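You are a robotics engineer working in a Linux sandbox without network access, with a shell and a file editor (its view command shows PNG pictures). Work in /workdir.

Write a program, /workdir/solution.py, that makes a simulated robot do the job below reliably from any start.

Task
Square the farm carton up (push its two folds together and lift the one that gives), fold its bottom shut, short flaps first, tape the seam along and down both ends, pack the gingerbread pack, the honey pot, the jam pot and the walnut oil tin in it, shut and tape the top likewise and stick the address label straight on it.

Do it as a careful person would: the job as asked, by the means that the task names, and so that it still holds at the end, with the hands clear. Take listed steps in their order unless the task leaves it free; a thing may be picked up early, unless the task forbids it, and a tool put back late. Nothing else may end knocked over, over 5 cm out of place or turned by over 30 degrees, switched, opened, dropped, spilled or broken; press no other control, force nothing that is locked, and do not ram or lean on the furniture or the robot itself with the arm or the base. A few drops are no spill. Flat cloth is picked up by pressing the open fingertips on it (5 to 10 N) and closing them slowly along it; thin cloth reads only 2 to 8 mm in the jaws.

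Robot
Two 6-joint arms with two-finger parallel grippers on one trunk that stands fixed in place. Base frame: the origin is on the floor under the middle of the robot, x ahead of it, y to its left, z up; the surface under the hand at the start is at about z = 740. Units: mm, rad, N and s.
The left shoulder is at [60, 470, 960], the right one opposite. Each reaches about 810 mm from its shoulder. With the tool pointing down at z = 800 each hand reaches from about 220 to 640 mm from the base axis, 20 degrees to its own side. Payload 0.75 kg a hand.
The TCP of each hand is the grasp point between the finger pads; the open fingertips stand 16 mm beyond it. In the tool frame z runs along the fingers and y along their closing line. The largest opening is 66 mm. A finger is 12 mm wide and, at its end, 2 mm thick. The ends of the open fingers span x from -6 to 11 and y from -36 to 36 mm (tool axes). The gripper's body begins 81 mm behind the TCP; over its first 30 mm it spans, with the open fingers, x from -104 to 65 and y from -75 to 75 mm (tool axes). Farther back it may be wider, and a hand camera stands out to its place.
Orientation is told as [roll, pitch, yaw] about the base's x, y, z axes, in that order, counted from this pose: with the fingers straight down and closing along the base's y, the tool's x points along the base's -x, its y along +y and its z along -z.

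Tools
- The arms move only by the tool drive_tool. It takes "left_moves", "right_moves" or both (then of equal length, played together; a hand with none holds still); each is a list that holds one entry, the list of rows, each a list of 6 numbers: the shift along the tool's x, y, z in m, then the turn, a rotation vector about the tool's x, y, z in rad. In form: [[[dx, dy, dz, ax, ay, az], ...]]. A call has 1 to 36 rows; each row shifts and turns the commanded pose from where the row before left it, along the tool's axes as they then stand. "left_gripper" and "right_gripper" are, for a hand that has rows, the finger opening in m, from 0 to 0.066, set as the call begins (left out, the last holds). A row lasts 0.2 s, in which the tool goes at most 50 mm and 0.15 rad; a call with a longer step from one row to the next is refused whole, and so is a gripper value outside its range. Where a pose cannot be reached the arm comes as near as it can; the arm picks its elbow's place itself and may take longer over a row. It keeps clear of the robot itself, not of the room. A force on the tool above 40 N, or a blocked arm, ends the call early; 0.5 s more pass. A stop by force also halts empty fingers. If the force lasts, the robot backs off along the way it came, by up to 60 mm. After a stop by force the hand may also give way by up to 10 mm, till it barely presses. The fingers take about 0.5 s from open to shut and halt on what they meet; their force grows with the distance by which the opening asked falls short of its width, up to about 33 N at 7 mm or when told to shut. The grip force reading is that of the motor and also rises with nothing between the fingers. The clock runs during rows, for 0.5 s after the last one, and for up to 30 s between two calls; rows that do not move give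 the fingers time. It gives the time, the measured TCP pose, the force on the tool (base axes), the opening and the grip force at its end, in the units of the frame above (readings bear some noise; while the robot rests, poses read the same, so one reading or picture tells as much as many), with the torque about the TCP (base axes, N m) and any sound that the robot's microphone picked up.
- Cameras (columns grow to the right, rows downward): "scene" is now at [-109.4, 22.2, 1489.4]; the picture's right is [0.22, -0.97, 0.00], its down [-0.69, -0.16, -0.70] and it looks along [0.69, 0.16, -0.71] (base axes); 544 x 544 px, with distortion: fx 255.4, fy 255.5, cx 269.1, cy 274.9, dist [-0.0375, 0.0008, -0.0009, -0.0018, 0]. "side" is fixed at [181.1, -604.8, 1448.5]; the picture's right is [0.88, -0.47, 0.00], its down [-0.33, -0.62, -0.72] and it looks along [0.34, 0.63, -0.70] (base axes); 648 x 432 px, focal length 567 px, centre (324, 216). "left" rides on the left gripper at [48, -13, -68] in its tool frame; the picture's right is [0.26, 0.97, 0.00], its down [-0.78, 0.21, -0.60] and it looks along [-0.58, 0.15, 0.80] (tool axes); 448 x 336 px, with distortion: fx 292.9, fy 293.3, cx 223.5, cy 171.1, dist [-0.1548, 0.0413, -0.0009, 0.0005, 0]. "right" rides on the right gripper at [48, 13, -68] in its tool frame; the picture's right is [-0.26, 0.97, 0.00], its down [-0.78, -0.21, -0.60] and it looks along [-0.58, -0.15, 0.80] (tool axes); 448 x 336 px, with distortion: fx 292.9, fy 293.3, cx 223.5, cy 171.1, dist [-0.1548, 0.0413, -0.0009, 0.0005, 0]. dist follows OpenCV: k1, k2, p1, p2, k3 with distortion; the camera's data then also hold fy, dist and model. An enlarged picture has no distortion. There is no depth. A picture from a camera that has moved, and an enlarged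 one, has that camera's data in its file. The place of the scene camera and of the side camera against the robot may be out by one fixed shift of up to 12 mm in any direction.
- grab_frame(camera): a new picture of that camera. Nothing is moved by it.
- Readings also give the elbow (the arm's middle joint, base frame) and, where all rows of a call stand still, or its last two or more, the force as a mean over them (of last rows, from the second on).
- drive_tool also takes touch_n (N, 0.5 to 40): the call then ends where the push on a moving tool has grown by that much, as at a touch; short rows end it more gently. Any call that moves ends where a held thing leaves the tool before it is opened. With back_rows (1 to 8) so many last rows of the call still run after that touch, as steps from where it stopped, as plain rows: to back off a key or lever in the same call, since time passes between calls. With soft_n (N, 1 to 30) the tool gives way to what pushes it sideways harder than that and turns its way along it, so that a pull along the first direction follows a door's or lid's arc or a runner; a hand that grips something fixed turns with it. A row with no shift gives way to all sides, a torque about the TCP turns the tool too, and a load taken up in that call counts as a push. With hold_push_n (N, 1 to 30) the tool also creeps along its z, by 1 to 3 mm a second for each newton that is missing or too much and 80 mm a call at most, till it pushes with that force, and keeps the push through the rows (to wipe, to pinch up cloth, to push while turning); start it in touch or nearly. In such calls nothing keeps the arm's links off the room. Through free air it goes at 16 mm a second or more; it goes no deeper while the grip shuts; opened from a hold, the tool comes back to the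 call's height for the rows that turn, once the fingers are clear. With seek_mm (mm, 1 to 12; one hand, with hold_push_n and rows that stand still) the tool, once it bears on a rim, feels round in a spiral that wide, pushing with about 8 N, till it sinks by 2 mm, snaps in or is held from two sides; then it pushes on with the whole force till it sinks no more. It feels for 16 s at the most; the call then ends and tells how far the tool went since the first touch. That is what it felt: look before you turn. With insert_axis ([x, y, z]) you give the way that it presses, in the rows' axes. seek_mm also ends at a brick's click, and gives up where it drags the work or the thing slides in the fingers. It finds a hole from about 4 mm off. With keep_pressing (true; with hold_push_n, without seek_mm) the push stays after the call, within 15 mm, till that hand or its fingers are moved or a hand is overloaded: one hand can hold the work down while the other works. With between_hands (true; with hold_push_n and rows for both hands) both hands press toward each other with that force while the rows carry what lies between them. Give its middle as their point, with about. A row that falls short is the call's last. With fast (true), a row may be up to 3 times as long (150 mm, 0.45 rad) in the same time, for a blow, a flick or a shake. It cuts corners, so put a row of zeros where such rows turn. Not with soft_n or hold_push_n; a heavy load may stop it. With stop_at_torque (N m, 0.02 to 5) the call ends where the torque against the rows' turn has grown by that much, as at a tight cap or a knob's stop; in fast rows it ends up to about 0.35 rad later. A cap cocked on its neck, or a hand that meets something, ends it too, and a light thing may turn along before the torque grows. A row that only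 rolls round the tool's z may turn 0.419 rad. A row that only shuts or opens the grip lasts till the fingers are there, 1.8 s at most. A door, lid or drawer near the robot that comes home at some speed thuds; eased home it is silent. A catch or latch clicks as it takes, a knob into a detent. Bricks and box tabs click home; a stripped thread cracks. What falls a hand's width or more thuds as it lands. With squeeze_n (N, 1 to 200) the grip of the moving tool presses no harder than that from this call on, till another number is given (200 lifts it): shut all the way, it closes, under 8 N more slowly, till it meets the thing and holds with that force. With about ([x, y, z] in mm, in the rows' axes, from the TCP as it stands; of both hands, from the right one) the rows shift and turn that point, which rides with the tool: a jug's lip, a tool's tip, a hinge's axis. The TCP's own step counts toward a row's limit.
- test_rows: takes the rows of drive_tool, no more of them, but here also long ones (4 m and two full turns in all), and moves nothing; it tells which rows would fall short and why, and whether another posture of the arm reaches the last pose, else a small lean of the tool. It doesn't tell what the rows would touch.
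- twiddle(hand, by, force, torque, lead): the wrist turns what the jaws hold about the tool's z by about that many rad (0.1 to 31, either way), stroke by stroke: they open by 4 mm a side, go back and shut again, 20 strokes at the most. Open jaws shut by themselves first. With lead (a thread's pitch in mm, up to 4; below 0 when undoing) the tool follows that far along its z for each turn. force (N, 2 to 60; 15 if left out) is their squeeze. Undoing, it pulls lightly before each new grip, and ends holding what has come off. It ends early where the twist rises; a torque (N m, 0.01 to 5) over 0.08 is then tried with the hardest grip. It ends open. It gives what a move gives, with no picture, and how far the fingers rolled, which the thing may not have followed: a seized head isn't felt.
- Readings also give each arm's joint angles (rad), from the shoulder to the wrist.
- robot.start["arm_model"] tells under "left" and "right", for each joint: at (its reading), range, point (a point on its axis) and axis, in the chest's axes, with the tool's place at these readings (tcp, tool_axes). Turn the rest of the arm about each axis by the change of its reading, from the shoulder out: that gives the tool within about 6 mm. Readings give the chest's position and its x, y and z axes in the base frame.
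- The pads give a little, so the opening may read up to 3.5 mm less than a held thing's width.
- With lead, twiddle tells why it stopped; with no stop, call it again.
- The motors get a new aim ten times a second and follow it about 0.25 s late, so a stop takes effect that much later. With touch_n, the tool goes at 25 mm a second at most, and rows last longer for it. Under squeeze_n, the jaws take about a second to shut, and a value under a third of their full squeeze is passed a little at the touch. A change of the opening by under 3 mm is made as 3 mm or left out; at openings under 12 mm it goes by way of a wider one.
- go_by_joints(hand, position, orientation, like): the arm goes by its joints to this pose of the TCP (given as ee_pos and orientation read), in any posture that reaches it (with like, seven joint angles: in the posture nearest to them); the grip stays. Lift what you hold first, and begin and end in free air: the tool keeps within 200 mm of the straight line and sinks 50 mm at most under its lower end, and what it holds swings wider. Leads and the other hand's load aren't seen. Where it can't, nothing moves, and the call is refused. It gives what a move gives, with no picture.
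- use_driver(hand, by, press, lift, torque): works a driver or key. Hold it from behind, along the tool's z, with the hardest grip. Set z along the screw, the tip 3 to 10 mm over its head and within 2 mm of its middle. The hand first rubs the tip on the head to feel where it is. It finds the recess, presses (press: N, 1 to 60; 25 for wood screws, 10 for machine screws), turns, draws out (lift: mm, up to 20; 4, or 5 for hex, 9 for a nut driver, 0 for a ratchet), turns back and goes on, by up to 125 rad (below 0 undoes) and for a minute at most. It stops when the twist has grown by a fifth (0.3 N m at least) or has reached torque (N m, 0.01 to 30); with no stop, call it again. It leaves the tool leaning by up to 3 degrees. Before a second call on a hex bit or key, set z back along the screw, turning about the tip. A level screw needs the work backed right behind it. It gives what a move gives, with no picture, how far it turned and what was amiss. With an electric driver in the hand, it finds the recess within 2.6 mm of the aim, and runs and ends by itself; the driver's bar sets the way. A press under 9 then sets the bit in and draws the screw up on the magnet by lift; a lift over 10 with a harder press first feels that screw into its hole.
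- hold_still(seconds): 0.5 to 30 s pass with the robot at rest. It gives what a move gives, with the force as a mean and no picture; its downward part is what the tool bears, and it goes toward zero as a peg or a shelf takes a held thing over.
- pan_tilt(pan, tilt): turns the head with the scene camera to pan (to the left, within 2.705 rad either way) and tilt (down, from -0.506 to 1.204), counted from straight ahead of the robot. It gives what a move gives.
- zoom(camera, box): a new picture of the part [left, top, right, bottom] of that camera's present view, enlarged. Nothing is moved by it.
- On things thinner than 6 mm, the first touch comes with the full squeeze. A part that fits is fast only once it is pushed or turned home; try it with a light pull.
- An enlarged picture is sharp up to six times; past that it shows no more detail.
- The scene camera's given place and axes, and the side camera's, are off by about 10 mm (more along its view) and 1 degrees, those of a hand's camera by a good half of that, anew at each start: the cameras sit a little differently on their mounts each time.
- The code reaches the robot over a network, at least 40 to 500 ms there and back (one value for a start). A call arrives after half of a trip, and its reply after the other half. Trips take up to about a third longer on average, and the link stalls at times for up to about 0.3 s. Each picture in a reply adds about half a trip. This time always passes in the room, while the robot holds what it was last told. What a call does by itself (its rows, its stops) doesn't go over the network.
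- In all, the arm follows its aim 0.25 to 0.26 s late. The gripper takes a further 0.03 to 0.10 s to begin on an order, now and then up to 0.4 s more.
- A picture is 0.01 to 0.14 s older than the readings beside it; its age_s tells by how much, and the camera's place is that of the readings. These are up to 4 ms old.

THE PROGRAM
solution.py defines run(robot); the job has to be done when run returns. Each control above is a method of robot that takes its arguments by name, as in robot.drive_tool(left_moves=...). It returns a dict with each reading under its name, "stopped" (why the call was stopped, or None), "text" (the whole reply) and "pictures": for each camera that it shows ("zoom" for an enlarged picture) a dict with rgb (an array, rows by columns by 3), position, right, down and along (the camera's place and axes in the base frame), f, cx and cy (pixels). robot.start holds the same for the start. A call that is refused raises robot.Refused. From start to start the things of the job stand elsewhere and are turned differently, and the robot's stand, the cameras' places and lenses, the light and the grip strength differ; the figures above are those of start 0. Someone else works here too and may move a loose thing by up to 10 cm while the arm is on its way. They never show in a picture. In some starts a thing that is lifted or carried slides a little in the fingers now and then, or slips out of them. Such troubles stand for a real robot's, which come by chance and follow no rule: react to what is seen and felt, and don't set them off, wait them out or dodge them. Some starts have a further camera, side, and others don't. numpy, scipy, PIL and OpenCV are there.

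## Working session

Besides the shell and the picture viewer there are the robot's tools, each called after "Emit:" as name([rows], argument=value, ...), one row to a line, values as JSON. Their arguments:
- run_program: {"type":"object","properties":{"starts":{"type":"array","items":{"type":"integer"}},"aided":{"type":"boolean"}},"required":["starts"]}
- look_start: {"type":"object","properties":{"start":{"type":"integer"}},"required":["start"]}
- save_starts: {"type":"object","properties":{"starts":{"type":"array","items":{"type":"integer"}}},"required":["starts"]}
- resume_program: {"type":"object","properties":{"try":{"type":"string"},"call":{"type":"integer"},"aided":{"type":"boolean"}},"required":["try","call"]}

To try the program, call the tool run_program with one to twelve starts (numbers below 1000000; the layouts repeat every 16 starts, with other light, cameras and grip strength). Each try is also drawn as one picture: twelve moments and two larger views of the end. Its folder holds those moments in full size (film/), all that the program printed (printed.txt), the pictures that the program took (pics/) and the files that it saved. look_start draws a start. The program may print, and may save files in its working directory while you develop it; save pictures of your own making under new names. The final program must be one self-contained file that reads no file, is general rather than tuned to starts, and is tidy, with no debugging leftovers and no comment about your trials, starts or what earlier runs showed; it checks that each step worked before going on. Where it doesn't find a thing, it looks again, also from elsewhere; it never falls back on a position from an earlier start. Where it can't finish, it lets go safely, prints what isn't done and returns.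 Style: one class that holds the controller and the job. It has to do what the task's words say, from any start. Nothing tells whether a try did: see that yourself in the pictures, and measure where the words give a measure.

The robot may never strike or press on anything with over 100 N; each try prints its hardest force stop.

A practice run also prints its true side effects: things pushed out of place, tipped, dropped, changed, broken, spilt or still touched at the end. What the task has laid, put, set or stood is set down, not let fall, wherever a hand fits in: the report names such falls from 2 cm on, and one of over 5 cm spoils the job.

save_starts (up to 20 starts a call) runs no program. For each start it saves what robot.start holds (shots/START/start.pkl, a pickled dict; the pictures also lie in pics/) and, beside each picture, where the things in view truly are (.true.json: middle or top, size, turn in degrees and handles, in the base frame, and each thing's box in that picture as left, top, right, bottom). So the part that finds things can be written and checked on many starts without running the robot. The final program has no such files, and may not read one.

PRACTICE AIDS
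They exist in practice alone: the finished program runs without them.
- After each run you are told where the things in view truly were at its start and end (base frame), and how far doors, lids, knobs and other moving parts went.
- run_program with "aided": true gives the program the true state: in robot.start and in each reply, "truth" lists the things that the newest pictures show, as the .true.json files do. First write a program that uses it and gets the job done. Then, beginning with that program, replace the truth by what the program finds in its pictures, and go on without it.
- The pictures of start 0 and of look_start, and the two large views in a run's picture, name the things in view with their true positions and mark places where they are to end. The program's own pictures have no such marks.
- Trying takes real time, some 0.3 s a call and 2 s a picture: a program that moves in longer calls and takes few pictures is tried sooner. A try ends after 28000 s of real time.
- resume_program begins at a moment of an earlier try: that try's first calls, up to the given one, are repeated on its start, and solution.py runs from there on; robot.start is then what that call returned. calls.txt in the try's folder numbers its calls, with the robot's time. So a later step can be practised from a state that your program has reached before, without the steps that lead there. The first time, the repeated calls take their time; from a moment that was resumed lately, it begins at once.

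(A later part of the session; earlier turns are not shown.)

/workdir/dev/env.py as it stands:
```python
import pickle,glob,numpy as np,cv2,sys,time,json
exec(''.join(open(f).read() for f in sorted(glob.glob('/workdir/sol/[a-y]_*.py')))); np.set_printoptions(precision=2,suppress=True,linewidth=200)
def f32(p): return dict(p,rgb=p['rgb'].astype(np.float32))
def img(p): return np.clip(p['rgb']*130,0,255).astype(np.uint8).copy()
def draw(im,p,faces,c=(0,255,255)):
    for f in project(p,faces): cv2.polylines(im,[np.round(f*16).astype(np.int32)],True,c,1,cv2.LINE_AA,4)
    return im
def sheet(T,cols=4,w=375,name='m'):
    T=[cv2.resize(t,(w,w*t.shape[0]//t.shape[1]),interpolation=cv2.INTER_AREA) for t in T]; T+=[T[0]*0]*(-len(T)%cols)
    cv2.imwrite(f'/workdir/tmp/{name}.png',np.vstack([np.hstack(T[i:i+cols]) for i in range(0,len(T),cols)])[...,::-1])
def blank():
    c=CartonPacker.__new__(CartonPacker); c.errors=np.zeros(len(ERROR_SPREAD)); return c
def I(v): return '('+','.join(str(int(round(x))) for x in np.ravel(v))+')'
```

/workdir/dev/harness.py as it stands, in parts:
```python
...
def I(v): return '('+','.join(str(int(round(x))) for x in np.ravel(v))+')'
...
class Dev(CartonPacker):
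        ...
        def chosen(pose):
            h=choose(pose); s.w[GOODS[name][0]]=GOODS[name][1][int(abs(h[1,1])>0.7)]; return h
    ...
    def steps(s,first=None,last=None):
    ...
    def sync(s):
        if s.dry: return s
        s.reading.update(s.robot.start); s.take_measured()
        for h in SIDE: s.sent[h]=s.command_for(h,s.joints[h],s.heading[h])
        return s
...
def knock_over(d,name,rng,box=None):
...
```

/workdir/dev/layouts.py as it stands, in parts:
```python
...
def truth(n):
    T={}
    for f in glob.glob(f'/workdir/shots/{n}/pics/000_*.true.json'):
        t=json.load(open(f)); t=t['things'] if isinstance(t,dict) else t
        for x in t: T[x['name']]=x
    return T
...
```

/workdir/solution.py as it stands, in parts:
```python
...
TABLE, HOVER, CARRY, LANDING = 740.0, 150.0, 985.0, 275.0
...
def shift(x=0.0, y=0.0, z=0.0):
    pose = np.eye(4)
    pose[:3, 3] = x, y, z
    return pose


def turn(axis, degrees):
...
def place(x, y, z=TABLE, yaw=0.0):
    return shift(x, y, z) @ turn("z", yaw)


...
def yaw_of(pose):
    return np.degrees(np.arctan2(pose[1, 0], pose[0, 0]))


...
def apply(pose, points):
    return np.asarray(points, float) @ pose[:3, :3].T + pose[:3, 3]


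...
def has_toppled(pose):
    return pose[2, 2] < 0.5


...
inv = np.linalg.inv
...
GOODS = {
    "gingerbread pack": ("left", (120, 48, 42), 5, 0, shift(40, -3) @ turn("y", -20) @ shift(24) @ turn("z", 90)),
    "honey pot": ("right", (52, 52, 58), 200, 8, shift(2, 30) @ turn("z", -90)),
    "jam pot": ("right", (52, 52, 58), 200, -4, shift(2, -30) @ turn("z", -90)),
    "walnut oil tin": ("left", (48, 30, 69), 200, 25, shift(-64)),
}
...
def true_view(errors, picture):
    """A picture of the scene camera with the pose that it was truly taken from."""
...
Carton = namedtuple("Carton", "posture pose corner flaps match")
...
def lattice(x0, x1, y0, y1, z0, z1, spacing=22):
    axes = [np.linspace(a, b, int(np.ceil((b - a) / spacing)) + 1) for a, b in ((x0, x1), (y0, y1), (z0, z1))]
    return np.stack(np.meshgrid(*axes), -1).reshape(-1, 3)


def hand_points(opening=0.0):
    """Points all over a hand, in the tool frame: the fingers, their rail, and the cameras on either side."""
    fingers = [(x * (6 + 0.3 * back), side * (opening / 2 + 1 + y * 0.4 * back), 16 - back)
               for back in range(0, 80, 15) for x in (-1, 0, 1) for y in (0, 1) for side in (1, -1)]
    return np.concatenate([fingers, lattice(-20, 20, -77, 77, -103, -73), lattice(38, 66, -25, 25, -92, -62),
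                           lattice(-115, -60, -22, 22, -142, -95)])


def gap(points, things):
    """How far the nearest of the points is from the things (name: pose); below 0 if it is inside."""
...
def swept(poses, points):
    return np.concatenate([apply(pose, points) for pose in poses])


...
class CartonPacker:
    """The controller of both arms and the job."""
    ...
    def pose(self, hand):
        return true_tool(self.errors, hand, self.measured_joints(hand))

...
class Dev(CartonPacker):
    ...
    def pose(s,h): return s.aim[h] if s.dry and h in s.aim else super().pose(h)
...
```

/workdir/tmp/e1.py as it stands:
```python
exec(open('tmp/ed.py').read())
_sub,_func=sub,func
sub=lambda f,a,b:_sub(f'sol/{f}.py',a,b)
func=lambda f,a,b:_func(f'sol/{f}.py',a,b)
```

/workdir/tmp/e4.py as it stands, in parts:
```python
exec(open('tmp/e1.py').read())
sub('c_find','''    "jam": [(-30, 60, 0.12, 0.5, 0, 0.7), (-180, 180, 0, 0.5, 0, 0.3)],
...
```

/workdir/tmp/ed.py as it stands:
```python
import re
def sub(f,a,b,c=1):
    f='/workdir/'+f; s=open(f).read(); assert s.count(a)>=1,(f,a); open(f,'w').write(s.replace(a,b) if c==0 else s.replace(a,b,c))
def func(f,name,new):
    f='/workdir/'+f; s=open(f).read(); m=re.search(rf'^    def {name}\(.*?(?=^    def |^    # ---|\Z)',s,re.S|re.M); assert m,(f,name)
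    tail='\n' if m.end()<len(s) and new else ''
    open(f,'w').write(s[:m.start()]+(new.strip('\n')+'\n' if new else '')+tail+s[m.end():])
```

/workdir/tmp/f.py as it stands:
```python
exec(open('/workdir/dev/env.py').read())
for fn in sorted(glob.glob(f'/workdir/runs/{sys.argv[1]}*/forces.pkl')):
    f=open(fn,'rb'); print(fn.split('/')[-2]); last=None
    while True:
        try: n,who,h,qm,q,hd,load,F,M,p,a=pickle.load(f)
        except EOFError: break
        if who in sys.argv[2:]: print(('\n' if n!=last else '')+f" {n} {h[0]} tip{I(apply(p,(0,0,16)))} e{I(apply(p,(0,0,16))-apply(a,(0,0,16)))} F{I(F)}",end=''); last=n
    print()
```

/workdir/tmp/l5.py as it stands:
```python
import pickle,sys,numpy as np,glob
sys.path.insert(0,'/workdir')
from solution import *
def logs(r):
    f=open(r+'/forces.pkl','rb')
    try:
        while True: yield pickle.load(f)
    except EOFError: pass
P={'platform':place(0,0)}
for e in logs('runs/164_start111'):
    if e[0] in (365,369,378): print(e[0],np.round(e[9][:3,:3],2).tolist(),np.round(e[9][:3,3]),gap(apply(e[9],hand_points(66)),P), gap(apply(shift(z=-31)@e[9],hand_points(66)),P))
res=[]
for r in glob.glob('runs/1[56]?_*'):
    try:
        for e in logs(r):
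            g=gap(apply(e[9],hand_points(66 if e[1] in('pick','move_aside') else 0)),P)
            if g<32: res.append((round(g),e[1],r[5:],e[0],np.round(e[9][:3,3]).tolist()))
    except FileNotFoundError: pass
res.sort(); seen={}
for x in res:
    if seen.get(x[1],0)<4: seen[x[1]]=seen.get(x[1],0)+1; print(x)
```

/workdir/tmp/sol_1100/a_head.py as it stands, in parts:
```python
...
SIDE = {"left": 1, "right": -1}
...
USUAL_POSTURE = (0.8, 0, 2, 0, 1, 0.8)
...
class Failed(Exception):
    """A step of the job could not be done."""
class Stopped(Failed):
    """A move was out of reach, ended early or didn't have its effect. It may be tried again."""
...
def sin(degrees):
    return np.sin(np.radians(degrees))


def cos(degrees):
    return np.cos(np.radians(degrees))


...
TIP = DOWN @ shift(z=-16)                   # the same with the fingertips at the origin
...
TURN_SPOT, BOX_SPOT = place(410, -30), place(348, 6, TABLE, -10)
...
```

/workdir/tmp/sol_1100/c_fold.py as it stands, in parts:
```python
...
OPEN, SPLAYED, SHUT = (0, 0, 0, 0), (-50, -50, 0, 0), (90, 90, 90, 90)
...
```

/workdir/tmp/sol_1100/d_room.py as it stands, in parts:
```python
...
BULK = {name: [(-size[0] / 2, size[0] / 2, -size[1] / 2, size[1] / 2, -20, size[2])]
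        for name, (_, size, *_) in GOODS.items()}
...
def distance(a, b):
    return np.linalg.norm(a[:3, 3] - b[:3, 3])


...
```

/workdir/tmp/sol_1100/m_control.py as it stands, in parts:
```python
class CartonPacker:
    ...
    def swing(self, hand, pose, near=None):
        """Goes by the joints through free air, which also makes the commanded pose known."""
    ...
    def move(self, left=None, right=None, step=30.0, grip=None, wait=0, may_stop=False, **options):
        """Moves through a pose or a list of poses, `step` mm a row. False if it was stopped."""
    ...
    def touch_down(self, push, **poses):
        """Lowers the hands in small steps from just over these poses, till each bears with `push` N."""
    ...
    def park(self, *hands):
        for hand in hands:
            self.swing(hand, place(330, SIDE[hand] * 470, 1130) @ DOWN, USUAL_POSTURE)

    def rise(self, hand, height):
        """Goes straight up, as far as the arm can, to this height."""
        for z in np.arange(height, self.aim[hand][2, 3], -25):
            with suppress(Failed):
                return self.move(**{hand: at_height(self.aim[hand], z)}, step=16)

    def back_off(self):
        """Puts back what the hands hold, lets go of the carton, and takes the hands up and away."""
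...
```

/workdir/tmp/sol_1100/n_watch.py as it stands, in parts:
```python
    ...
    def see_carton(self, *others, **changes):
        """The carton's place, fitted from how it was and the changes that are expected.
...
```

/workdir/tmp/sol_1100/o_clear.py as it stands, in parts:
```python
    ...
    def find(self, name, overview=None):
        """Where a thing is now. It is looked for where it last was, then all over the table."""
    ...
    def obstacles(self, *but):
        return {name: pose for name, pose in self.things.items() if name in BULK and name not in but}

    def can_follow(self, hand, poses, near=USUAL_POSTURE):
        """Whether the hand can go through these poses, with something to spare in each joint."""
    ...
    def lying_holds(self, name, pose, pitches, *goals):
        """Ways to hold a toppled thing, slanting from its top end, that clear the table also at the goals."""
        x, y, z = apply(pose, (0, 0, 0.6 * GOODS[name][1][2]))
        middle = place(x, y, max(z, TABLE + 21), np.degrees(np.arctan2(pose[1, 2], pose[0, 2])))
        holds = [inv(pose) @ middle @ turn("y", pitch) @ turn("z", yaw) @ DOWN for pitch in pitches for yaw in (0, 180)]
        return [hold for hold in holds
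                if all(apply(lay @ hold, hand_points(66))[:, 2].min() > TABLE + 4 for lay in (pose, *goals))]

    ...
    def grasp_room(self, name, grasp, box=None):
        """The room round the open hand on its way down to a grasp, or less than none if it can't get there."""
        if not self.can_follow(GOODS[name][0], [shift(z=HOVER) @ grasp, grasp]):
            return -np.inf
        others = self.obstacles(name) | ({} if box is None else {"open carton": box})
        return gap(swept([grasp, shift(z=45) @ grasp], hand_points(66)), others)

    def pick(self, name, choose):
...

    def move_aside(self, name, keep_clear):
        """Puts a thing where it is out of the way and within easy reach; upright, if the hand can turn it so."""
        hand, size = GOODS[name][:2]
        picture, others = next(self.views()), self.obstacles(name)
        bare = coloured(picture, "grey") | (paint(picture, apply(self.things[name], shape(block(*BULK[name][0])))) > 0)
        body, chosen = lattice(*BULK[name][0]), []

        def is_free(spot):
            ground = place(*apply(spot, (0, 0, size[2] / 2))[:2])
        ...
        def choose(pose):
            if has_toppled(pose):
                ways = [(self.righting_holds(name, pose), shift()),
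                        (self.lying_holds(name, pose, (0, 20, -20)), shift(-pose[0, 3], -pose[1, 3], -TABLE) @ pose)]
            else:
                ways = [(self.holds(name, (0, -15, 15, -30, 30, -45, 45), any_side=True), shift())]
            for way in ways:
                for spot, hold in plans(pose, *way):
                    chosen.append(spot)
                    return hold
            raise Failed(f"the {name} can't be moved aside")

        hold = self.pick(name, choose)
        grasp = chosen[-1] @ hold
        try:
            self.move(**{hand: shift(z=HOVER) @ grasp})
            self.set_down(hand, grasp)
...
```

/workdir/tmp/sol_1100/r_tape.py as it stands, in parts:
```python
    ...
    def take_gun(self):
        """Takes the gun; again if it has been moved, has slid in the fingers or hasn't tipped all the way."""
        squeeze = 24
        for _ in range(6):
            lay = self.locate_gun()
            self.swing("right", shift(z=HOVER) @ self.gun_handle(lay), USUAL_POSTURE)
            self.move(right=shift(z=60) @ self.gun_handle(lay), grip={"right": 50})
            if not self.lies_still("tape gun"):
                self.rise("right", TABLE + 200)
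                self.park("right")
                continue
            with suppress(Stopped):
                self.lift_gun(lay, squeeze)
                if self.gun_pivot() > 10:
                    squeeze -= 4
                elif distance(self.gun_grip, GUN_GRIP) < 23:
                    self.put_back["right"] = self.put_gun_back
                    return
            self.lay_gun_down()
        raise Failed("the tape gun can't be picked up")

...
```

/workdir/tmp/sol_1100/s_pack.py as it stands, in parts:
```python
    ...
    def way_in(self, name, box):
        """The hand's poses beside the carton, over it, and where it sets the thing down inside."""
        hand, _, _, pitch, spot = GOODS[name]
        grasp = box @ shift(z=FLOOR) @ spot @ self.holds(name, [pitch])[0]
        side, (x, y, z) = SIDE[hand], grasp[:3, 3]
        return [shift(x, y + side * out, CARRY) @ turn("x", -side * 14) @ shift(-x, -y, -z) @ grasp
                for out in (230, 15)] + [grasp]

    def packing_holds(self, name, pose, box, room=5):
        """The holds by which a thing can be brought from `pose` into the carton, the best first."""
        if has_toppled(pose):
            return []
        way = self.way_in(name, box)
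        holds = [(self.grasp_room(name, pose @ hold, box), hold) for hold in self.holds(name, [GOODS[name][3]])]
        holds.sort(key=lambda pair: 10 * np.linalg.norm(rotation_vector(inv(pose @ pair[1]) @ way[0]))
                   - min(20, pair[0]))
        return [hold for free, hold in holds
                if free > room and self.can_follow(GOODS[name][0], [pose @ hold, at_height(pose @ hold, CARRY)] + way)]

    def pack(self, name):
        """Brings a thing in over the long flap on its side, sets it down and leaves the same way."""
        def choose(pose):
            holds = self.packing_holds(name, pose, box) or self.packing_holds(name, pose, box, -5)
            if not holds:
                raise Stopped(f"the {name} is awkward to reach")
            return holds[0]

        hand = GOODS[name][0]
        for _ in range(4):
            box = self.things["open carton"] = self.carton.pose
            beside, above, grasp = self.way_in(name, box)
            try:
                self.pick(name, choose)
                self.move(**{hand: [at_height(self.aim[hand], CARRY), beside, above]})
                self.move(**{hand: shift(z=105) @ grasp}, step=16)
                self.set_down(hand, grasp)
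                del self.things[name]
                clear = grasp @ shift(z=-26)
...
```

```bash
cd /workdir; python3 - <<'E'
exec(open('tmp/e1.py').read())
sub('o_clear','''        if not self.can_follow(GOODS[name][0], [shift(z=HOVER) @ grasp, grasp]):
            return -np.inf
        others = self.obstacles(name) | ({} if box is None else {"open carton": box})
        return gap(swept([grasp, shift(z=45) @ grasp], hand_points(66)), others)
''','''        points = swept([grasp, shift(z=45) @ grasp], hand_points(66))
        if (gap(points, {"platform": self.things["platform"]}) < 5
                or not self.can_follow(GOODS[name][0], [shift(z=HOVER) @ grasp, grasp])):
            return -np.inf
        return gap(points, self.obstacles(name) | ({} if box is None else {"open carton": box}))
''')
sub('o_clear','''                        (self.lying_holds(name, pose, (0, 20, -20)), shift(-pose[0, 3], -pose[1, 3], -TABLE) @ pose)]
            else:
                ways = [(self.holds(name, (0, -15, 15, -30, 30, -45, 45), any_side=True), shift())]
''','''                        (self.lying_holds(name, pose, (0, 20, -20, -35, -50)), inv(place(*pose[:2, 3])) @ pose)]
            else:
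                holds = self.holds(name, (0, -15, 15, -30, 30, -45, 45), any_side=True)
                ways = [([hold @ turn("x", side * lean) for hold in holds for side in {1, -np.sign(lean) or 1}], shift())
                        for lean in (0, 10, 20)]
''')
E
sed -i 's/ways = \[(\[hold @ turn("x", side \* lean) for hold in holds for side in {1, -np.sign(lean) or 1}\], shift())/ways = [([hold @ turn("x", lean) for hold in holds for lean in leans], shift())/; s/for lean in (0, 10, 20)\]/for leans in ((0,), (10, -10), (20, -20))]/' sol/o_clear.py; dev/final; cat > tmp/l6.py <<'E'
import pickle,sys,numpy as np,glob
sys.path.insert(0,'/workdir')
from solution import *
import solution
def load(run,mark):
    d=CartonPacker.__new__(CartonPacker); d.__dict__.update(pickle.loads(pickle.load(open(f'runs/{run}/marks.pkl','rb'))[mark][1])); d.carton=d.carton and Carton(*d.carton); return d
class Done(Exception): pass
def plan(d,name,pose):
    d.things[name]=pose; box=d.things['open carton']=d.carton.pose
    pic=true_view(d.errors,d.scene); pic=dict(pic,rgb=np.ones(pic['rgb'].shape,np.float32)); d.views=lambda:iter([pic])
    def pick(n,choose):
        h=choose(pose); g=pose@h; pick.out=(np.round(g[:3,2],2).tolist(),round(d.grasp_room(name,g)),choose.__closure__[0].cell_contents[-1]); raise Done
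    d.pick=pick
    try: d.move_aside(name,apply(box, lattice(-130, 130, -160, 160, 30, 30)))
    except Done: return pick.out[:2]+(np.round(pick.out[2][:3,3]).tolist(),has_toppled(pick.out[2]))
    except Failed: return None
if __name__=='__main__':
    d=load('164_start111','over')
    for x in (236,228,220,212): print(x,plan(d,'gingerbread pack',place(x,285,TABLE,99)))
    d=load('164_start117','over')
    for k in list(GOODS)[:3]: del d.things[k]
    print(np.round(d.carton.pose[:2,3]),yaw_of(d.carton.pose))
    for y in (158,170,180): print(plan(d,'walnut oil tin',place(272,y,TABLE+23,-90)@turn('y',90)@shift(z=-34.5)))
E
python3 tmp/l6.py; sed -i 's/if seen.get(x\[1\],0)<4/if x[1]=="pick" and seen.get(x[1],0)<12/' tmp/l5.py; python3 tmp/l5.py | tail -8
```

```text
2073 solution.py
236 ([-0.25, 0.46, -0.85], 10, [300.0, 360.0, 740.0], np.False_)
228 ([-0.41, 0.41, -0.81], 10, [300.0, 360.0, 740.0], np.False_)
220 None
212 None
[356.   5.] -9.984582014734508
([0.0, -0.77, -0.64], 10, [320.0, 300.0, 763.0], np.True_)
([0.0, -0.77, -0.64], 15, [320.0, 300.0, 763.0], np.True_)
([0.0, -0.77, -0.64], 15, [320.0, 300.0, 763.0], np.True_)
(4, 'pick', '164_start111', 408, [235.0, 285.0, 807.0])
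(5, 'pick', '164_start111', 387, [236.0, 286.0, 806.0])
(10, 'pick', '157_start102', 325, [257.0, 328.0, 778.0])
(10, 'pick', '158_start109', 334, [256.0, 250.0, 778.0])
(10, 'pick', '163_start109', 334, [256.0, 249.0, 778.0])
(11, 'pick', '157_start102', 324, [258.0, 327.0, 779.0])
(11, 'pick', '164_start118', 325, [258.0, 327.0, 778.0])
(12, 'pick', '158_start109', 333, [258.0, 249.0, 780.0])
```

```bash
cd /workdir; dev/b 15 <<'E'
@safely
def run(robot):
    src='164_start111' if getattr(robot,'number',0)==15 or abs(robot.start['time']-float(open('/workdir/runs/164_start111/calls.txt').read().split('\n')[333].split()[1]))<2 else '164_start117'
    d=Dev(robot,src,'over').sync(); d.verbose=0
    if d.dry: return
    print(src); d.steps('over','packed')
E
sed -n 334p runs/164_start111/calls.txt; sed -n 327p runs/164_start117/calls.txt
```

```text
dry ok
334 648.0 s zoom
327 534.3 s zoom
```

Emit:
resume_program(try="164_start111", call=334, aided=true)

```text
start 111: the program ran to its end; ended at 860 s after 113 calls; force stops 0; side effects: none; picture: runs/165_start111/film.png
truly, at the start (base frame, mm): farm carton middle [333.0, 18.0, 742.0], turned -95.0 degrees; gingerbread pack middle [268.0, 350.0, 761.0], turned -80.0 degrees; farm carton inside top [283.0, 22.0, 823.0], turned -95.0 degrees; honey pot middle [379.0, -346.0, 769.0], turned -155.0 degrees; jam pot middle [284.0, -328.0, 769.0], turned 17.0 degrees; walnut oil tin middle [287.0, 206.0, 774.0], turned -134.0 degrees; address label middle [475.0, 212.0, 815.0], turned -90.0 degrees; label feeder middle [508.0, 212.0, 777.0], turned -90.0 degrees; farm carton left wall middle [336.0, 48.0, 748.0], turned to 2.0 degrees (shut 90.0, open 0.0); farm carton back wall middle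 [319.0, -141.0, 751.0], turned to 178.0 degrees (shut 90.0, open 0.0); farm carton left top flap middle [428.0, 40.0, 748.0], turned to 0.0 degrees (shut 90.0, open 0.0); farm carton back top flap middle [415.0, -150.0, 751.0], turned to 0.0 degrees (shut 90.0, open 0.0); farm carton right wall middle [316.0, -172.0, 745.0], turned to 2.0 degrees (shut 90.0, open 0.0); farm carton left bottom flap middle [243.0, 56.0, 748.0], turned to 0.0 degrees (shut 90.0, open 0.0); farm carton back bottom flap middle [223.0, -133.0, 751.0], turned to 0.0 degrees (shut 90.0, open 0.0); farm carton right top flap middle [408.0, -180.0, 745.0], turned to -0.0 degrees (shut 90.0, open 0.0)
truly, at the end (base frame, mm): farm carton middle [342.0, -79.0, 797.0], turned 170.0 degrees; gingerbread pack middle [417.0, -7.0, 768.0], turned -101.0 degrees; farm carton inside top [356.0, 2.0, 748.0], turned 170.0 degrees; honey pot middle [359.0, 30.0, 772.0], turned -118.0 degrees; jam pot middle [351.0, -29.0, 772.0], turned 22.0 degrees; walnut oil tin middle [295.0, 12.0, 782.0], turned 171.0 degrees; address label middle [475.0, 212.0, 815.0], turned -90.0 degrees; red tape gun middle [468.0, -473.0, 769.0], turned -9.0 degrees; farm carton back top flap middle [370.0, 114.0, 879.0], turned to -49.8 degrees (shut 90.0, open 0.0); farm carton front top flap middle [336.0, -109.0, 879.0], turned to -49.8 degrees (shut 90.0, open 0.0)
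truly, parts that move: farm carton left wall turns from 90 (shut) to 0 (open) degrees: 2 at the start, 2 to 127.7 on the way, 88.2 at the end; farm carton back wall turns from 90 (shut) to 0 (open) degrees: 178 at the start, 52.3 to 178 on the way, 91.8 at the end; farm carton left top flap turns from 90 (shut) to 0 (open) degrees: 0 at the start, 0 to 0 on the way, 0 at the end; farm carton back top flap turns from 90 (shut) to 0 (open) degrees: 0 at the start, -97.8 to 1.7 on the way, -49.8 at the end; farm carton right wall turns from 90 (shut) to 0 (open) degrees: 2 at the start, 2 to 127.7 on the way, 88.2 at the end; farm carton left bottom flap turns from 90 (shut) to 0 (open) degrees: 0 at the start, 0 to 115.8 on the way, 89.7 at the end; farm carton back bottom flap turns from 90 (shut) to 0 (open) degrees: 0 at the start, -9.3 to 90.3 on the way, 90 at the end; farm carton right top flap turns from 90 (shut) to 0 (open) degrees: -0 at the start, -0 to 0.2 on the way, 0.2 at the end
164_start111
  still 347 gingerbread pack 0.95 68 False
  jump 351 gingerbread pack (270,349,100) (236,285,99)
  back_off 351 the gingerbread pack is awkward to reach
== packed 445      bt=-50 ft=-50 ('(342,-79,797)', 170.0, 90)
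```

Emit:
resume_program(try="164_start117", call=327, aided=true)

```text
start 117: the program ran to its end; ended at 671 s after 87 calls; force stops 0; side effects: fp oil was dropped, not set down; walnut oil tin was let fall 6 cm into its place; picture: runs/166_start117/film.png
truly, at the start (base frame, mm): farm carton middle [435.0, -48.0, 742.0], turned -94.0 degrees; gingerbread pack middle [317.0, 349.0, 761.0], turned 128.0 degrees; farm carton inside top [385.0, -45.0, 823.0], turned -94.0 degrees; honey pot middle [341.0, -358.0, 769.0], turned 92.0 degrees; jam pot middle [491.0, -347.0, 769.0], turned -120.0 degrees; walnut oil tin middle [268.0, 179.0, 774.0], turned 74.0 degrees; address label middle [469.0, 261.0, 815.0], turned -82.0 degrees; farm carton back wall middle [424.0, -207.0, 751.0], turned to 178.0 degrees (shut 90.0, open 0.0); farm carton back bottom flap middle [328.0, -201.0, 751.0], turned to 0.0 degrees (shut 90.0, open 0.0); farm carton right wall middle [423.0, -238.0, 745.0], turned to 2.0 degrees (shut 90.0, open 0.0); farm carton right bottom flap middle [330.0, -232.0, 745.0], turned to -0.0 degrees (shut 90.0, open 0.0); farm carton front bottom flap middle [338.0, -42.0, 742.0], turned to 0.0 degrees (shut 90.0, open 0.0); farm carton back top flap middle [521.0, -213.0, 751.0], turned to 0.0 degrees (shut 90.0, open 0.0); farm carton left wall middle [436.0, -18.0, 748.0], turned to 2.0 degrees (shut 90.0, open 0.0); farm carton left bottom flap middle [344.0, -12.0, 748.0], turned to 0.0 degrees (shut 90.0, open 0.0); farm carton front top flap middle [531.0, -54.0, 742.0], turned to 0.0 degrees (shut 90.0, open 0.0)
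truly, at the end (base frame, mm): farm carton middle [337.0, -74.0, 797.0], turned 169.0 degrees; gingerbread pack middle [409.0, -7.0, 768.0], turned 80.0 degrees; farm carton inside top [352.0, 6.0, 748.0], turned 169.0 degrees; honey pot middle [354.0, 36.0, 772.0], turned 95.0 degrees; jam pot middle [344.0, -24.0, 772.0], turned -114.0 degrees; walnut oil tin middle [233.0, 205.0, 755.0], turned 159.0 degrees; address label middle [469.0, 261.0, 815.0], turned -82.0 degrees; red tape gun middle [405.0, -521.0, 769.0], turned 4.0 degrees; farm carton back top flap middle [367.0, 118.0, 880.0], turned to -49.0 degrees (shut 90.0, open 0.0); farm carton front top flap middle [332.0, -105.0, 879.0], turned to -50.1 degrees (shut 90.0, open 0.0); label feeder middle [502.0, 266.0, 777.0], turned -82.0 degrees
truly, parts that move: farm carton back wall turns from 90 (shut) to 0 (open) degrees: 178 at the start, 46.3 to 178 on the way, 92.4 at the end; farm carton back bottom flap turns from 90 (shut) to 0 (open) degrees: 0 at the start, -10.4 to 90.3 on the way, 90 at the end; farm carton right wall turns from 90 (shut) to 0 (open) degrees: 2 at the start, 2 to 133.7 on the way, 87.6 at the end; farm carton right bottom flap turns from 90 (shut) to 0 (open) degrees: -0 at the start, -0 to 117.1 on the way, 89.7 at the end; farm carton front bottom flap turns from 90 (shut) to 0 (open) degrees: 0 at the start, -9.3 to 90.3 on the way, 90 at the end; farm carton back top flap turns from 90 (shut) to 0 (open) degrees: 0 at the start, -97.3 to 14.6 on the way, -49 at the end; farm carton left wall turns from 90 (shut) to 0 (open) degrees: 2 at the start, 2 to 133.7 on the way, 87.6 at the end; farm carton left bottom flap turns from 90 (shut) to 0 (open) degrees: 0 at the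 start, 0 to 115 on the way, 89.7 at the end
164_start117
  #394 run/run/steps/pack_all/pack/pick/pick STOPPED in row 6 (left hand): the held thing left the tool; the commanded pose is now the 
  back_off 400 the walnut oil tin is awkward to reach
FAILED Failed packed the walnut oil tin can't be moved aside ['pack_all', 'pack', 'move_aside', 'pick', 'pick', 'chosen', 'choose']
#412 l p(331,471,1130) e(1,1,0) r(0,0,0) F(2,0,1) w65.9
#412 r p(330,-470,1130) e(0,0,0) r(0,0,0) F(-2,0,-4) w65.6
     bt=-49 ft=-50 ('(337,-74,797)', 169.0, 90)
```

```bash
cd /workdir; ls runs/166_start117; grep -l "held thing left" runs/1[3-6]*/printed.txt | tr '\n' ' '; sed -n 388,398p runs/166_start117/calls.txt; python3 tmp/f.py 166_start117 pick | tail -5
```

```text
calls.txt
film
film.png
forces.pkl
marks.pkl
pics
printed.txt
snap_335_carton.pkl
snap_352_carton.pkl
snap_369_carton.pkl
snap_386_carton.pkl
snap_409_carton.pkl
solution.py
runs/130_start32/printed.txt runs/135_start32/printed.txt runs/136_start41/printed.txt runs/141_start48/printed.txt runs/157_start98/printed.txt runs/158_start107/printed.txt runs/158_start110/printed.txt runs/158_start111/printed.txt runs/163_start109/printed.txt runs/164_start117/printed.txt runs/166_start117/printed.txt 388 643.1 s go_by_joints
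389 644.5 s drive_tool
390 644.5 s zoom
391 644.7 s zoom
392 646.5 s drive_tool
393 648.7 s drive_tool
394 651.0 s drive_tool
395 652.3 s drive_tool
396 653.6 s drive_tool
397 655.8 s go_by_joints
398 655.8 s zoom
 377 r tip(491,-351,928) e(-1,3,-2) F(0,0,-7)
 389 l tip(301,237,848) e(0,0,1) F(2,-1,4)
 392 l tip(300,236,792) e(-1,-1,1) F(3,-2,4)
 393 l tip(300,236,792) e(-1,-1,0) F(3,-1,8)
 395 l tip(301,237,895) e(1,0,1) F(1,0,-4)
```

```bash
cd /workdir; python3 - <<'E'
exec(open('tmp/e1.py').read())
sub('o_clear','''    def move_aside(self, name, keep_clear):''','''    def drag_out(self, name):
        """Presses on a toppled thing that can't be grasped where it lies, and slides it toward the open table."""
        hand, pose, others = GOODS[name][0], self.things[name], self.obstacles(name)
        x, y, z = apply(pose, (0, 0, 28))
        body, top = apply(pose, lattice(*BULK[name][0])), shift(x, y, 2 * z - TABLE)
        slide = min((shift(70 * cos(angle), 70 * sin(angle)) for angle in range(0, 360, 20)), key=lambda slide:
                    distance(slide @ top, place(360, SIDE[hand] * 330)) - 3 * min(25, gap(apply(slide, body), others)))
        for pitch, yaw in itertools.product((0, 20, 40), range(0, 360, 30)):
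            first = top @ turn("z", yaw) @ turn("y", pitch) @ TIP
            way = [shift(z=HOVER) @ first, first, slide @ first]
            if gap(swept(way, hand_points()), others) > 10 and self.can_follow(hand, way):
                self.swing(hand, way[0], USUAL_POSTURE)
                self.move(**{hand: shift(z=25) @ first}, grip={hand: 0})
                self.touch_down(6, **{hand: first})
                self.move(**{hand: slide @ self.aim[hand]}, step=10, wait=1)
                self.rise(hand, first[2, 3] + HOVER)
                return self.park(hand)
        raise Failed(f"the {name} lies out of reach")

    def move_aside(self, name, keep_clear):''')
sub('o_clear','''            raise Failed(f"the {name} can't be moved aside")

        hold = self.pick(name, choose)
        grasp = chosen[-1] @ hold
        try:
''','''            if has_toppled(pose):
                self.drag_out(name)
            raise Stopped(f"the {name} can't be grasped where it is")

        try:
            hold = self.pick(name, choose)
            grasp = chosen[-1] @ hold
''')
src=open('sol/s_pack.py').read()
sub('s_pack','for _ in range(4):\n            box','for _ in range(6):\n            box')
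E
sed -n '/def move_aside/,/def work_points/p' sol/o_clear.py | tail -28; awk 'length>120{print FILENAME": "FNR}' sol/*.py; dev/b 5 <<'E'
@safely
def run(robot):
    d=Dev(robot,'164_start117','over').sync(); d.verbose=0
    if d.dry: return
    d.n=412
    for k in list(GOODS)[:3]: del d.things[k]
    d.see_carton(flaps=SPLAYED); d.pack('walnut oil tin'); print(d.n,d.seen.get('walnut oil tin'))
E
```

```text
            if has_toppled(pose):
                ways = [(self.righting_holds(name, pose), shift()),
                        (self.lying_holds(name, pose, (0, 20, -20, -35, -50)), inv(place(*pose[:2, 3])) @ pose)]
            else:
                holds = self.holds(name, (0, -15, 15, -30, 30, -45, 45), any_side=True)
                ways = [([hold @ turn("x", lean) for hold in holds for lean in leans], shift())
                        for leans in ((0,), (10, -10), (20, -20))]
            for way in ways:
                for spot, hold in plans(pose, *way):
                    chosen.append(spot)
                    return hold
            if has_toppled(pose):
                self.drag_out(name)
            raise Stopped(f"the {name} can't be grasped where it is")

        try:
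            hold = self.pick(name, choose)
            grasp = chosen[-1] @ hold
            self.move(**{hand: shift(z=HOVER) @ grasp})
            self.set_down(hand, grasp)
            self.things[name] = chosen[-1]
            self.move(**{hand: [grasp @ shift(z=-26), shift(z=HOVER) @ grasp]}, step=22)
        except Stopped:
            self.back_off()
        self.park(hand)
        self.find(name)

    def work_points(self, flat, along):
dry ok
resume 164_start117 327
```

```bash
cd /workdir; python3 - <<'E'
exec(open('tmp/e1.py').read())
sub('o_clear','''            if has_toppled(pose):
                self.drag_out(name)
            raise Stopped(f"the {name} can't be grasped''','''            raise Stopped(f"the {name} can't be grasped''')
sub('o_clear','''            self.back_off()
        self.park(hand)
        self.find(name)
''','''            self.back_off()
            if not chosen and has_toppled(self.things[name]):
                self.drag_out(name)
        self.park(hand)
        self.find(name)
''')
E
dev/b 5 -r
```

```text
dry ok
resume 164_start117 327
```

Emit:
resume_program(try="166_start117", call=412, aided=true)

```text
start 117: the program ran to its end; ended at 699 s after 18 calls; force stops 0; side effects: none; picture: runs/167_start117/film.png
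truly, at the start (base frame, mm): farm carton middle [435.0, -48.0, 742.0], turned -94.0 degrees; gingerbread pack middle [317.0, 349.0, 761.0], turned 128.0 degrees; farm carton inside top [385.0, -45.0, 823.0], turned -94.0 degrees; honey pot middle [341.0, -358.0, 769.0], turned 92.0 degrees; jam pot middle [491.0, -347.0, 769.0], turned -120.0 degrees; walnut oil tin middle [268.0, 179.0, 774.0], turned 74.0 degrees; address label middle [469.0, 261.0, 815.0], turned -82.0 degrees; farm carton back wall middle [424.0, -207.0, 751.0], turned to 178.0 degrees (shut 90.0, open 0.0); farm carton back bottom flap middle [328.0, -201.0, 751.0], turned to 0.0 degrees (shut 90.0, open 0.0); farm carton right wall middle [423.0, -238.0, 745.0], turned to 2.0 degrees (shut 90.0, open 0.0); farm carton right bottom flap middle [330.0, -232.0, 745.0], turned to -0.0 degrees (shut 90.0, open 0.0); farm carton front bottom flap middle [338.0, -42.0, 742.0], turned to 0.0 degrees (shut 90.0, open 0.0); farm carton back top flap middle [521.0, -213.0, 751.0], turned to 0.0 degrees (shut 90.0, open 0.0); farm carton left wall middle [436.0, -18.0, 748.0], turned to 2.0 degrees (shut 90.0, open 0.0); farm carton left bottom flap middle [344.0, -12.0, 748.0], turned to 0.0 degrees (shut 90.0, open 0.0); farm carton front top flap middle [531.0, -54.0, 742.0], turned to 0.0 degrees (shut 90.0, open 0.0)
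truly, at the end (base frame, mm): farm carton middle [337.0, -74.0, 797.0], turned 169.0 degrees; gingerbread pack middle [409.0, -7.0, 768.0], turned 80.0 degrees; honey pot middle [354.0, 36.0, 772.0], turned 95.0 degrees; jam pot middle [344.0, -24.0, 772.0], turned -114.0 degrees; address label middle [469.0, 261.0, 815.0], turned -82.0 degrees; red tape gun middle [405.0, -521.0, 769.0], turned 4.0 degrees; farm carton back top flap middle [367.0, 118.0, 880.0], turned to -49.0 degrees (shut 90.0, open 0.0); farm carton front top flap middle [332.0, -105.0, 879.0], turned to -50.1 degrees (shut 90.0, open 0.0); label feeder middle [502.0, 266.0, 777.0], turned -82.0 degrees
truly, parts that move: farm carton back wall turns from 90 (shut) to 0 (open) degrees: 178 at the start, 92.4 to 178 on the way, 92.4 at the end; farm carton back bottom flap turns from 90 (shut) to 0 (open) degrees: 0 at the start, 0 to 90.1 on the way, 90 at the end; farm carton right wall turns from 90 (shut) to 0 (open) degrees: 2 at the start, 2 to 87.6 on the way, 87.6 at the end; farm carton right bottom flap turns from 90 (shut) to 0 (open) degrees: -0 at the start, -0 to -0 on the way, -0 at the end; farm carton front bottom flap turns from 90 (shut) to 0 (open) degrees: 0 at the start, 0 to 90.1 on the way, 90 at the end; farm carton back top flap turns from 90 (shut) to 0 (open) degrees: 0 at the start, -97.3 to 1.5 on the way, -49 at the end; farm carton left wall turns from 90 (shut) to 0 (open) degrees: 2 at the start, 2 to 87.6 on the way, 87.6 at the end; farm carton left bottom flap turns from 90 (shut) to 0 (open) degrees: 0 at the start, 0 to 89.8 on the way, 89.7 at the end
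430 {'name': 'walnut oil tin', 'centre': [287.0, 17.0, 782.0], 'size': [48.0, 30.0, 69.0], 'yaw': -10.0, 'tilt': 0, 'foot_top_z': [747.0, 816.0]}
```

```bash
cd /workdir; dev/b 5 <<'E'
@safely
def run(robot):
    d=Dev(robot,'164_start117','over').sync(); d.verbose=0
    if d.dry: return
    d.n=413; T='walnut oil tin'
    for k in list(GOODS)[:3]: del d.things[k]
    d.see_carton(flaps=SPLAYED); box=d.things['open carton']=d.carton.pose
    keep=apply(box,lattice(-130,130,-160,160,30,30))
    def say(w): d.find(T); u=d.seen[T]; print(w,d.n,I(u['centre']),u['tilt'],u['yaw'])
    say('start')
    for _ in range(3):
        if has_toppled(d.things[T]): d.move_aside(T,keep); say('aside')
    rng=np.random.default_rng(3)
    for i in range(2):
        if knock_over(d,T,rng,box):
            say('knocked'); d.drag_out(T); say('dragged')
            if i==0:
                for _ in range(3):
                    if has_toppled(d.things[T]): d.move_aside(T,keep); say('aside')
    d.pack(T); print(d.n,d.truth.get(T))
E
```

```text
dry ok
resume 164_start117 327
```

Emit:
resume_program(try="164_start117", call=413, aided=true)

```text
start 117: the program ran to its end; ended at 973 s after 233 calls; force stops 0; side effects: none; picture: runs/168_start117/film.png
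truly, at the start (base frame, mm): farm carton middle [435.0, -48.0, 742.0], turned -94.0 degrees; gingerbread pack middle [317.0, 349.0, 761.0], turned 128.0 degrees; farm carton inside top [385.0, -45.0, 823.0], turned -94.0 degrees; honey pot middle [341.0, -358.0, 769.0], turned 92.0 degrees; jam pot middle [491.0, -347.0, 769.0], turned -120.0 degrees; walnut oil tin middle [268.0, 179.0, 774.0], turned 74.0 degrees; address label middle [469.0, 261.0, 815.0], turned -82.0 degrees; farm carton back wall middle [424.0, -207.0, 751.0], turned to 178.0 degrees (shut 90.0, open 0.0); farm carton back bottom flap middle [328.0, -201.0, 751.0], turned to 0.0 degrees (shut 90.0, open 0.0); farm carton right wall middle [423.0, -238.0, 745.0], turned to 2.0 degrees (shut 90.0, open 0.0); farm carton right bottom flap middle [330.0, -232.0, 745.0], turned to -0.0 degrees (shut 90.0, open 0.0); farm carton front bottom flap middle [338.0, -42.0, 742.0], turned to 0.0 degrees (shut 90.0, open 0.0); farm carton back top flap middle [521.0, -213.0, 751.0], turned to 0.0 degrees (shut 90.0, open 0.0); farm carton left wall middle [436.0, -18.0, 748.0], turned to 2.0 degrees (shut 90.0, open 0.0); farm carton left bottom flap middle [344.0, -12.0, 748.0], turned to 0.0 degrees (shut 90.0, open 0.0); farm carton front top flap middle [531.0, -54.0, 742.0], turned to 0.0 degrees (shut 90.0, open 0.0)
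truly, at the end (base frame, mm): farm carton middle [346.0, -102.0, 797.0], turned 172.0 degrees; gingerbread pack middle [414.0, -32.0, 768.0], turned 81.0 degrees; honey pot middle [357.0, 9.0, 772.0], turned 98.0 degrees; jam pot middle [350.0, -52.0, 772.0], turned -112.0 degrees; walnut oil tin middle [337.0, 344.0, 774.0], turned 90.0 degrees; address label middle [469.0, 261.0, 815.0], turned -82.0 degrees; red tape gun middle [405.0, -521.0, 769.0], turned 4.0 degrees; farm carton front top flap middle [342.0, -133.0, 879.0], turned to -50.1 degrees (shut 90.0, open 0.0); label feeder middle [502.0, 266.0, 777.0], turned -82.0 degrees
truly, parts that move: farm carton back wall turns from 90 (shut) to 0 (open) degrees: 178 at the start, 92.4 to 178 on the way, 92.4 at the end; farm carton back bottom flap turns from 90 (shut) to 0 (open) degrees: 0 at the start, 0 to 90.1 on the way, 90 at the end; farm carton right wall turns from 90 (shut) to 0 (open) degrees: 2 at the start, 2 to 87.6 on the way, 87.6 at the end; farm carton right bottom flap turns from 90 (shut) to 0 (open) degrees: -0 at the start, -0 to 89.7 on the way, 89.7 at the end; farm carton front bottom flap turns from 90 (shut) to 0 (open) degrees: 0 at the start, 0 to 90.1 on the way, 90 at the end; farm carton back top flap turns from 90 (shut) to 0 (open) degrees: 0 at the start, -97.6 to 1.5 on the way, -49.1 at the end; farm carton left wall turns from 90 (shut) to 0 (open) degrees: 2 at the start, 2 to 87.6 on the way, 87.6 at the end; farm carton left bottom flap turns from 90 (shut) to 0 (open) degrees: 0 at the start, 0 to 89.8 on the way, 89.7 at the end
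start 415 (297,246,774) 0 90.0
knocked 429 (338,261,755) 90 170.0
dragged 443 (353,328,755) 90 170.0
  #452 the left wrist leant on something, up to 
  #453 the left wrist leant on something, up to 
  #454 the left wrist leant on something, up to 
  #455 the left wrist leant on something, up to 
aside 458 (337,301,774) 0 180.0
knocked 472 (340,311,764) 90 5.0
dragged 486 (376,373,764) 90 -81.0
  back_off 487 the walnut oil tin is awkward to reach
  back_off 512 the walnut oil tin is awkward to reach
  back_off 539 the walnut oil tin is awkward to reach
  back_off 566 the walnut oil tin is awkward to reach
  back_off 593 the walnut oil tin is awkward to reach
  back_off 620 the walnut oil tin is awkward to reach
EXC Failed("the walnut oil tin can't be packed") [('run', 2334), ('pack', 1906)]
```

```bash
cd /workdir; cat sol/n_watch.py | sed -n 30,93p; grep -n "def slide" -A26 sol/*.py | cut -d- -f3- ; grep -n "def seal" -A32 sol/r_tape.py | cut -d- -f2-; grep -n "hand_points" sol/*.py | cut -c1-150
```

```text
            best = max(fits, key=lambda fit: fit[0].match + 0.008 * fit[1])[0]
            if best.match > 0.96:
                self.carton = best
                return best.pose
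        raise Stopped(f"the carton isn't seen {expected.posture}")

    def change_carton(self, action, **outcome):
        """Does something to the carton, and again as long as it is seen unchanged."""
        for _ in range(3):
            wanted = self.carton._replace(**outcome)
            try:
                action()
            except Stopped:
                self.back_off()
                self.see_carton(wanted)
            else:
                self.park(*SIDE)
                self.see_carton(self.carton, **outcome)
            if self.carton.posture == wanted.posture and np.allclose(self.carton.flaps, wanted.flaps, atol=17):
                return
        raise Failed("the carton stays as it was")

    def stands_at(self, spot, slack=1.0):
        box = self.carton.pose
        return distance(box, spot) < 25 * slack and abs(wrap(yaw_of(box) - yaw_of(spot))) < 8 * slack

    def slide_carton(self, spot):
        """Unless the carton is at `spot`, takes it between the fingertips of both hands and slides it there."""
        def tips(pose, side, gap=0.0):
            return pose @ shift(0, side * (WIDE + 4 + gap), height) @ turn("x", -side * 42) @ TIP

        height = self.upper_face()[2, 3] - TABLE - 30
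        for _ in range(2):
            if self.stands_at(spot):
                return
            box, clear = self.carton.pose, 25 if min(self.carton.flaps) > -15 else 75
            way = [box, box] + [blend(box, spot, share / 4) for share in range(5)]
            try:
                for hand, side in SIDE.items():
                    self.swing(hand, shift(z=130) @ tips(box, side, clear + 25), USUAL_POSTURE)
                self.both(lambda s: tips(box, s, clear), grip={"left": 0, "right": 0}, step=22)
                self.both(lambda s: tips(box, s), step=6)
                self.both(lambda s: [tips(pose, s) for pose in way], step=9, wait=1, between_hands=True, hold_push_n=8)
                self.both(lambda s: tips(spot, s, 30), step=8)
                self.both(lambda s: shift(z=110) @ tips(spot, s, 50))
                self.park(*SIDE)
            except Stopped:
                self.back_off()
            self.see_carton(self.carton, pose=spot)

    def see_gun(self, count=4, tipped=(0,)):
        """How the gun lies in the hand, by `count` of: its pivot between the pads, its twist, how far it has slid."""
        tool = self.pose("right")
        picture = self.look(apply(tool @ inv(self.gun_grip), (-140, 20, 0)), 200 + max(tipped))
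        seam = paint(picture, apply(self.upper_face(), [block(-LONG, LONG, -28, 28, 0, 0)]))
        evidence = self.evidence(picture, "red", "tape") * (seam == 0)
        fits = [fit_gun(picture, evidence, tool, self.gun_grip @ turn("y", -angle), count) for angle in tipped]
        grip, match = max(fits, key=lambda fit: fit[1])
        if match < 0.15:
            raise Stopped("the tape gun isn't seen in the hand")
        return grip

    def upper_face(self):
        return self.carton.pose @ shift(z=192 if self.carton.posture == "bottom up" else 113)
sol/n_watch.py:56:    def slide_carton(self, spot):
        """Unless the carton is at `spot`, takes it between the fingertips of both hands and slides it there."""
        def tips(pose, side, gap=0.0):
            return pose @ shift(0, side * (WIDE + 4 + gap), height) @ turn("x", -side * 42) @ TIP

        height = self.upper_face()[2, 3] - TABLE - 30
        for _ in range(2):
            if self.stands_at(spot):
                return
            box, clear = self.carton.pose, 25 if min(self.carton.flaps) > -15 else 75
            way = [box, box] + [blend(box, spot, share / 4) for share in range(5)]
            try:
                for hand, side in SIDE.items():
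                    self.swing(hand, shift(z=130) @ tips(box, side, clear + 25), USUAL_POSTURE)
                self.both(lambda s: tips(box, s, clear), grip={"left": 0, "right": 0}, step=22)
                self.both(lambda s: tips(box, s), step=6)
                self.both(lambda s: [tips(pose, s) for pose in way], step=9, wait=1, between_hands=True, hold_push_n=8)
                self.both(lambda s: tips(spot, s, 30), step=8)
                self.both(lambda s: shift(z=110) @ tips(spot, s, 50))
                self.park(*SIDE)
            except Stopped:
                self.back_off()
            self.see_carton(self.carton, pose=spot)

    def see_gun(self, count=4, tipped=(0,)):
        """How the gun lies in the hand, by `count` of: its pivot between the pads, its twist, how far it has slid."""
        tool = self.pose("right")
192:    def seal(self, shut):
        """Shuts the upper face by `shut` and tapes it; again, if the tape isn't all there or doesn't hold."""
        spot = TAPE_SPOT if self.carton.posture == "bottom up" else BOX_SPOT
        for _ in range(5):
            whole = False
            try:
                shut()
                self.see_carton(flaps=SHUT)
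                if not self.stands_at(spot, 2):
                    raise Stopped("the carton has been pushed away")
                whole = self.tape(self.upper_face())
                self.put_gun_back()
                self.move(left=[shift(z=40) @ self.aim["left"], shift(y=200, z=100) @ self.aim["left"]])
                self.park("left")
            except Stopped:
                self.back_off()
            self.see_carton(*(self.carton._replace(flaps=flaps) for flaps in SPRUNG), flaps=SHUT)
            if whole and self.carton.flaps == SHUT and self.tape_lies():
                return
            self.slide_carton(spot)
            loose = self.carton.posture == "upright" and self.carton.flaps[0] < 25
            shut = self.shut_top if loose else self.shut_long_flaps_again
        raise Failed("the tape doesn't hold")
sol/d_room.py:22:def hand_points(opening=0.0):
sol/o_clear.py:90:                if all(apply(lay @ hold, hand_points(66))[:, 2].min() > TABLE + 4 for lay in (pose, *goals))]
sol/o_clear.py:103:        points = swept([grasp, shift(z=45) @ grasp], hand_points(66))
sol/o_clear.py:155:            if gap(swept(way, hand_points()), others) > 10 and self.can_follow(hand, way):
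sol/o_clear.py:226:        return np.concatenate([swept([flat, shift(z=68) @ flat], FLAT_POINTS), swept(hands, hand_points())])
sol/o_clear.py:261:                    and gap(swept(tips(hand, spot), hand_points()), self.obstacles()) > 12)
sol/o_clear.py:309:        return np.concatenate([lattice(200, 520, -200, 150, TABLE + 30, TABLE + 30), apply(grasp, hand_points(66))])
sol/t_label.py:18:            points = swept(way, hand_points(24))
```

```bash
cd /workdir; dev/final; cat > tmp/l7.py <<'E'
from l6 import *
for run in ('164_start117','164_start112','164_start115'):
    d=load(run,'over')
    for name in GOODS:
        out=[]
        for dx,dy,dw in [(0,0,0)]+[(a,0,0) for a in (-40,-25,25,40)]+[(0,a,0) for a in (-40,-25,-15,15,25,40)]+[(0,0,a) for a in (-15,-8,8,15)]:
            box=shift(dx,dy)@BOX_SPOT@turn('z',dw)
            if not d.can_follow(GOODS[name][0],d.way_in(name,box)): out.append((dx,dy,dw))
        print(run[4:],name[:3],out)
import pickle,glob
print([ (np.round(c[1][:2,3]-BOX_SPOT[:2,3]).astype(int).tolist()) for r in glob.glob('runs/1[56]?_*/marks.pkl') for m in [pickle.load(open(r,'rb'))] if 'packed' in m and m['packed'][0]>0 for c in [pickle.loads(m['packed'][1])['carton']] if c and hasattr(c[1],'shape')] or Carton._fields)
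E
python3 tmp/l7.py
```

```text
2094 solution.py
start117 gin []
start117 hon [(0, 40, 0), (0, 0, -15)]
start117 jam [(0, 0, -15), (0, 0, -8)]
start117 wal [(0, -40, 0)]
start112 gin []
start112 hon [(0, 40, 0), (0, 0, -15)]
start112 jam [(0, 0, -15)]
start112 wal [(0, -40, 0)]
start115 gin []
start115 hon [(0, 40, 0), (0, 0, -15)]
start115 jam [(0, 0, -15)]
start115 wal [(0, -40, 0)]
[[5, -2], [10, -1], [8, -2], [8, -2], [2, -3], [6, -2], [2, -3], [7, 0], [5, -5], [7, -2], [6, -1], [7, -1], [10, 0], [9, -4], [6, -2], [7, -1], [3, -2], [1, -2], [9, -1], [8, -2], [3, -2], [0, -3], [5, -1], [8, -1], [8, -3], [5, -3], [2, -3]]
```

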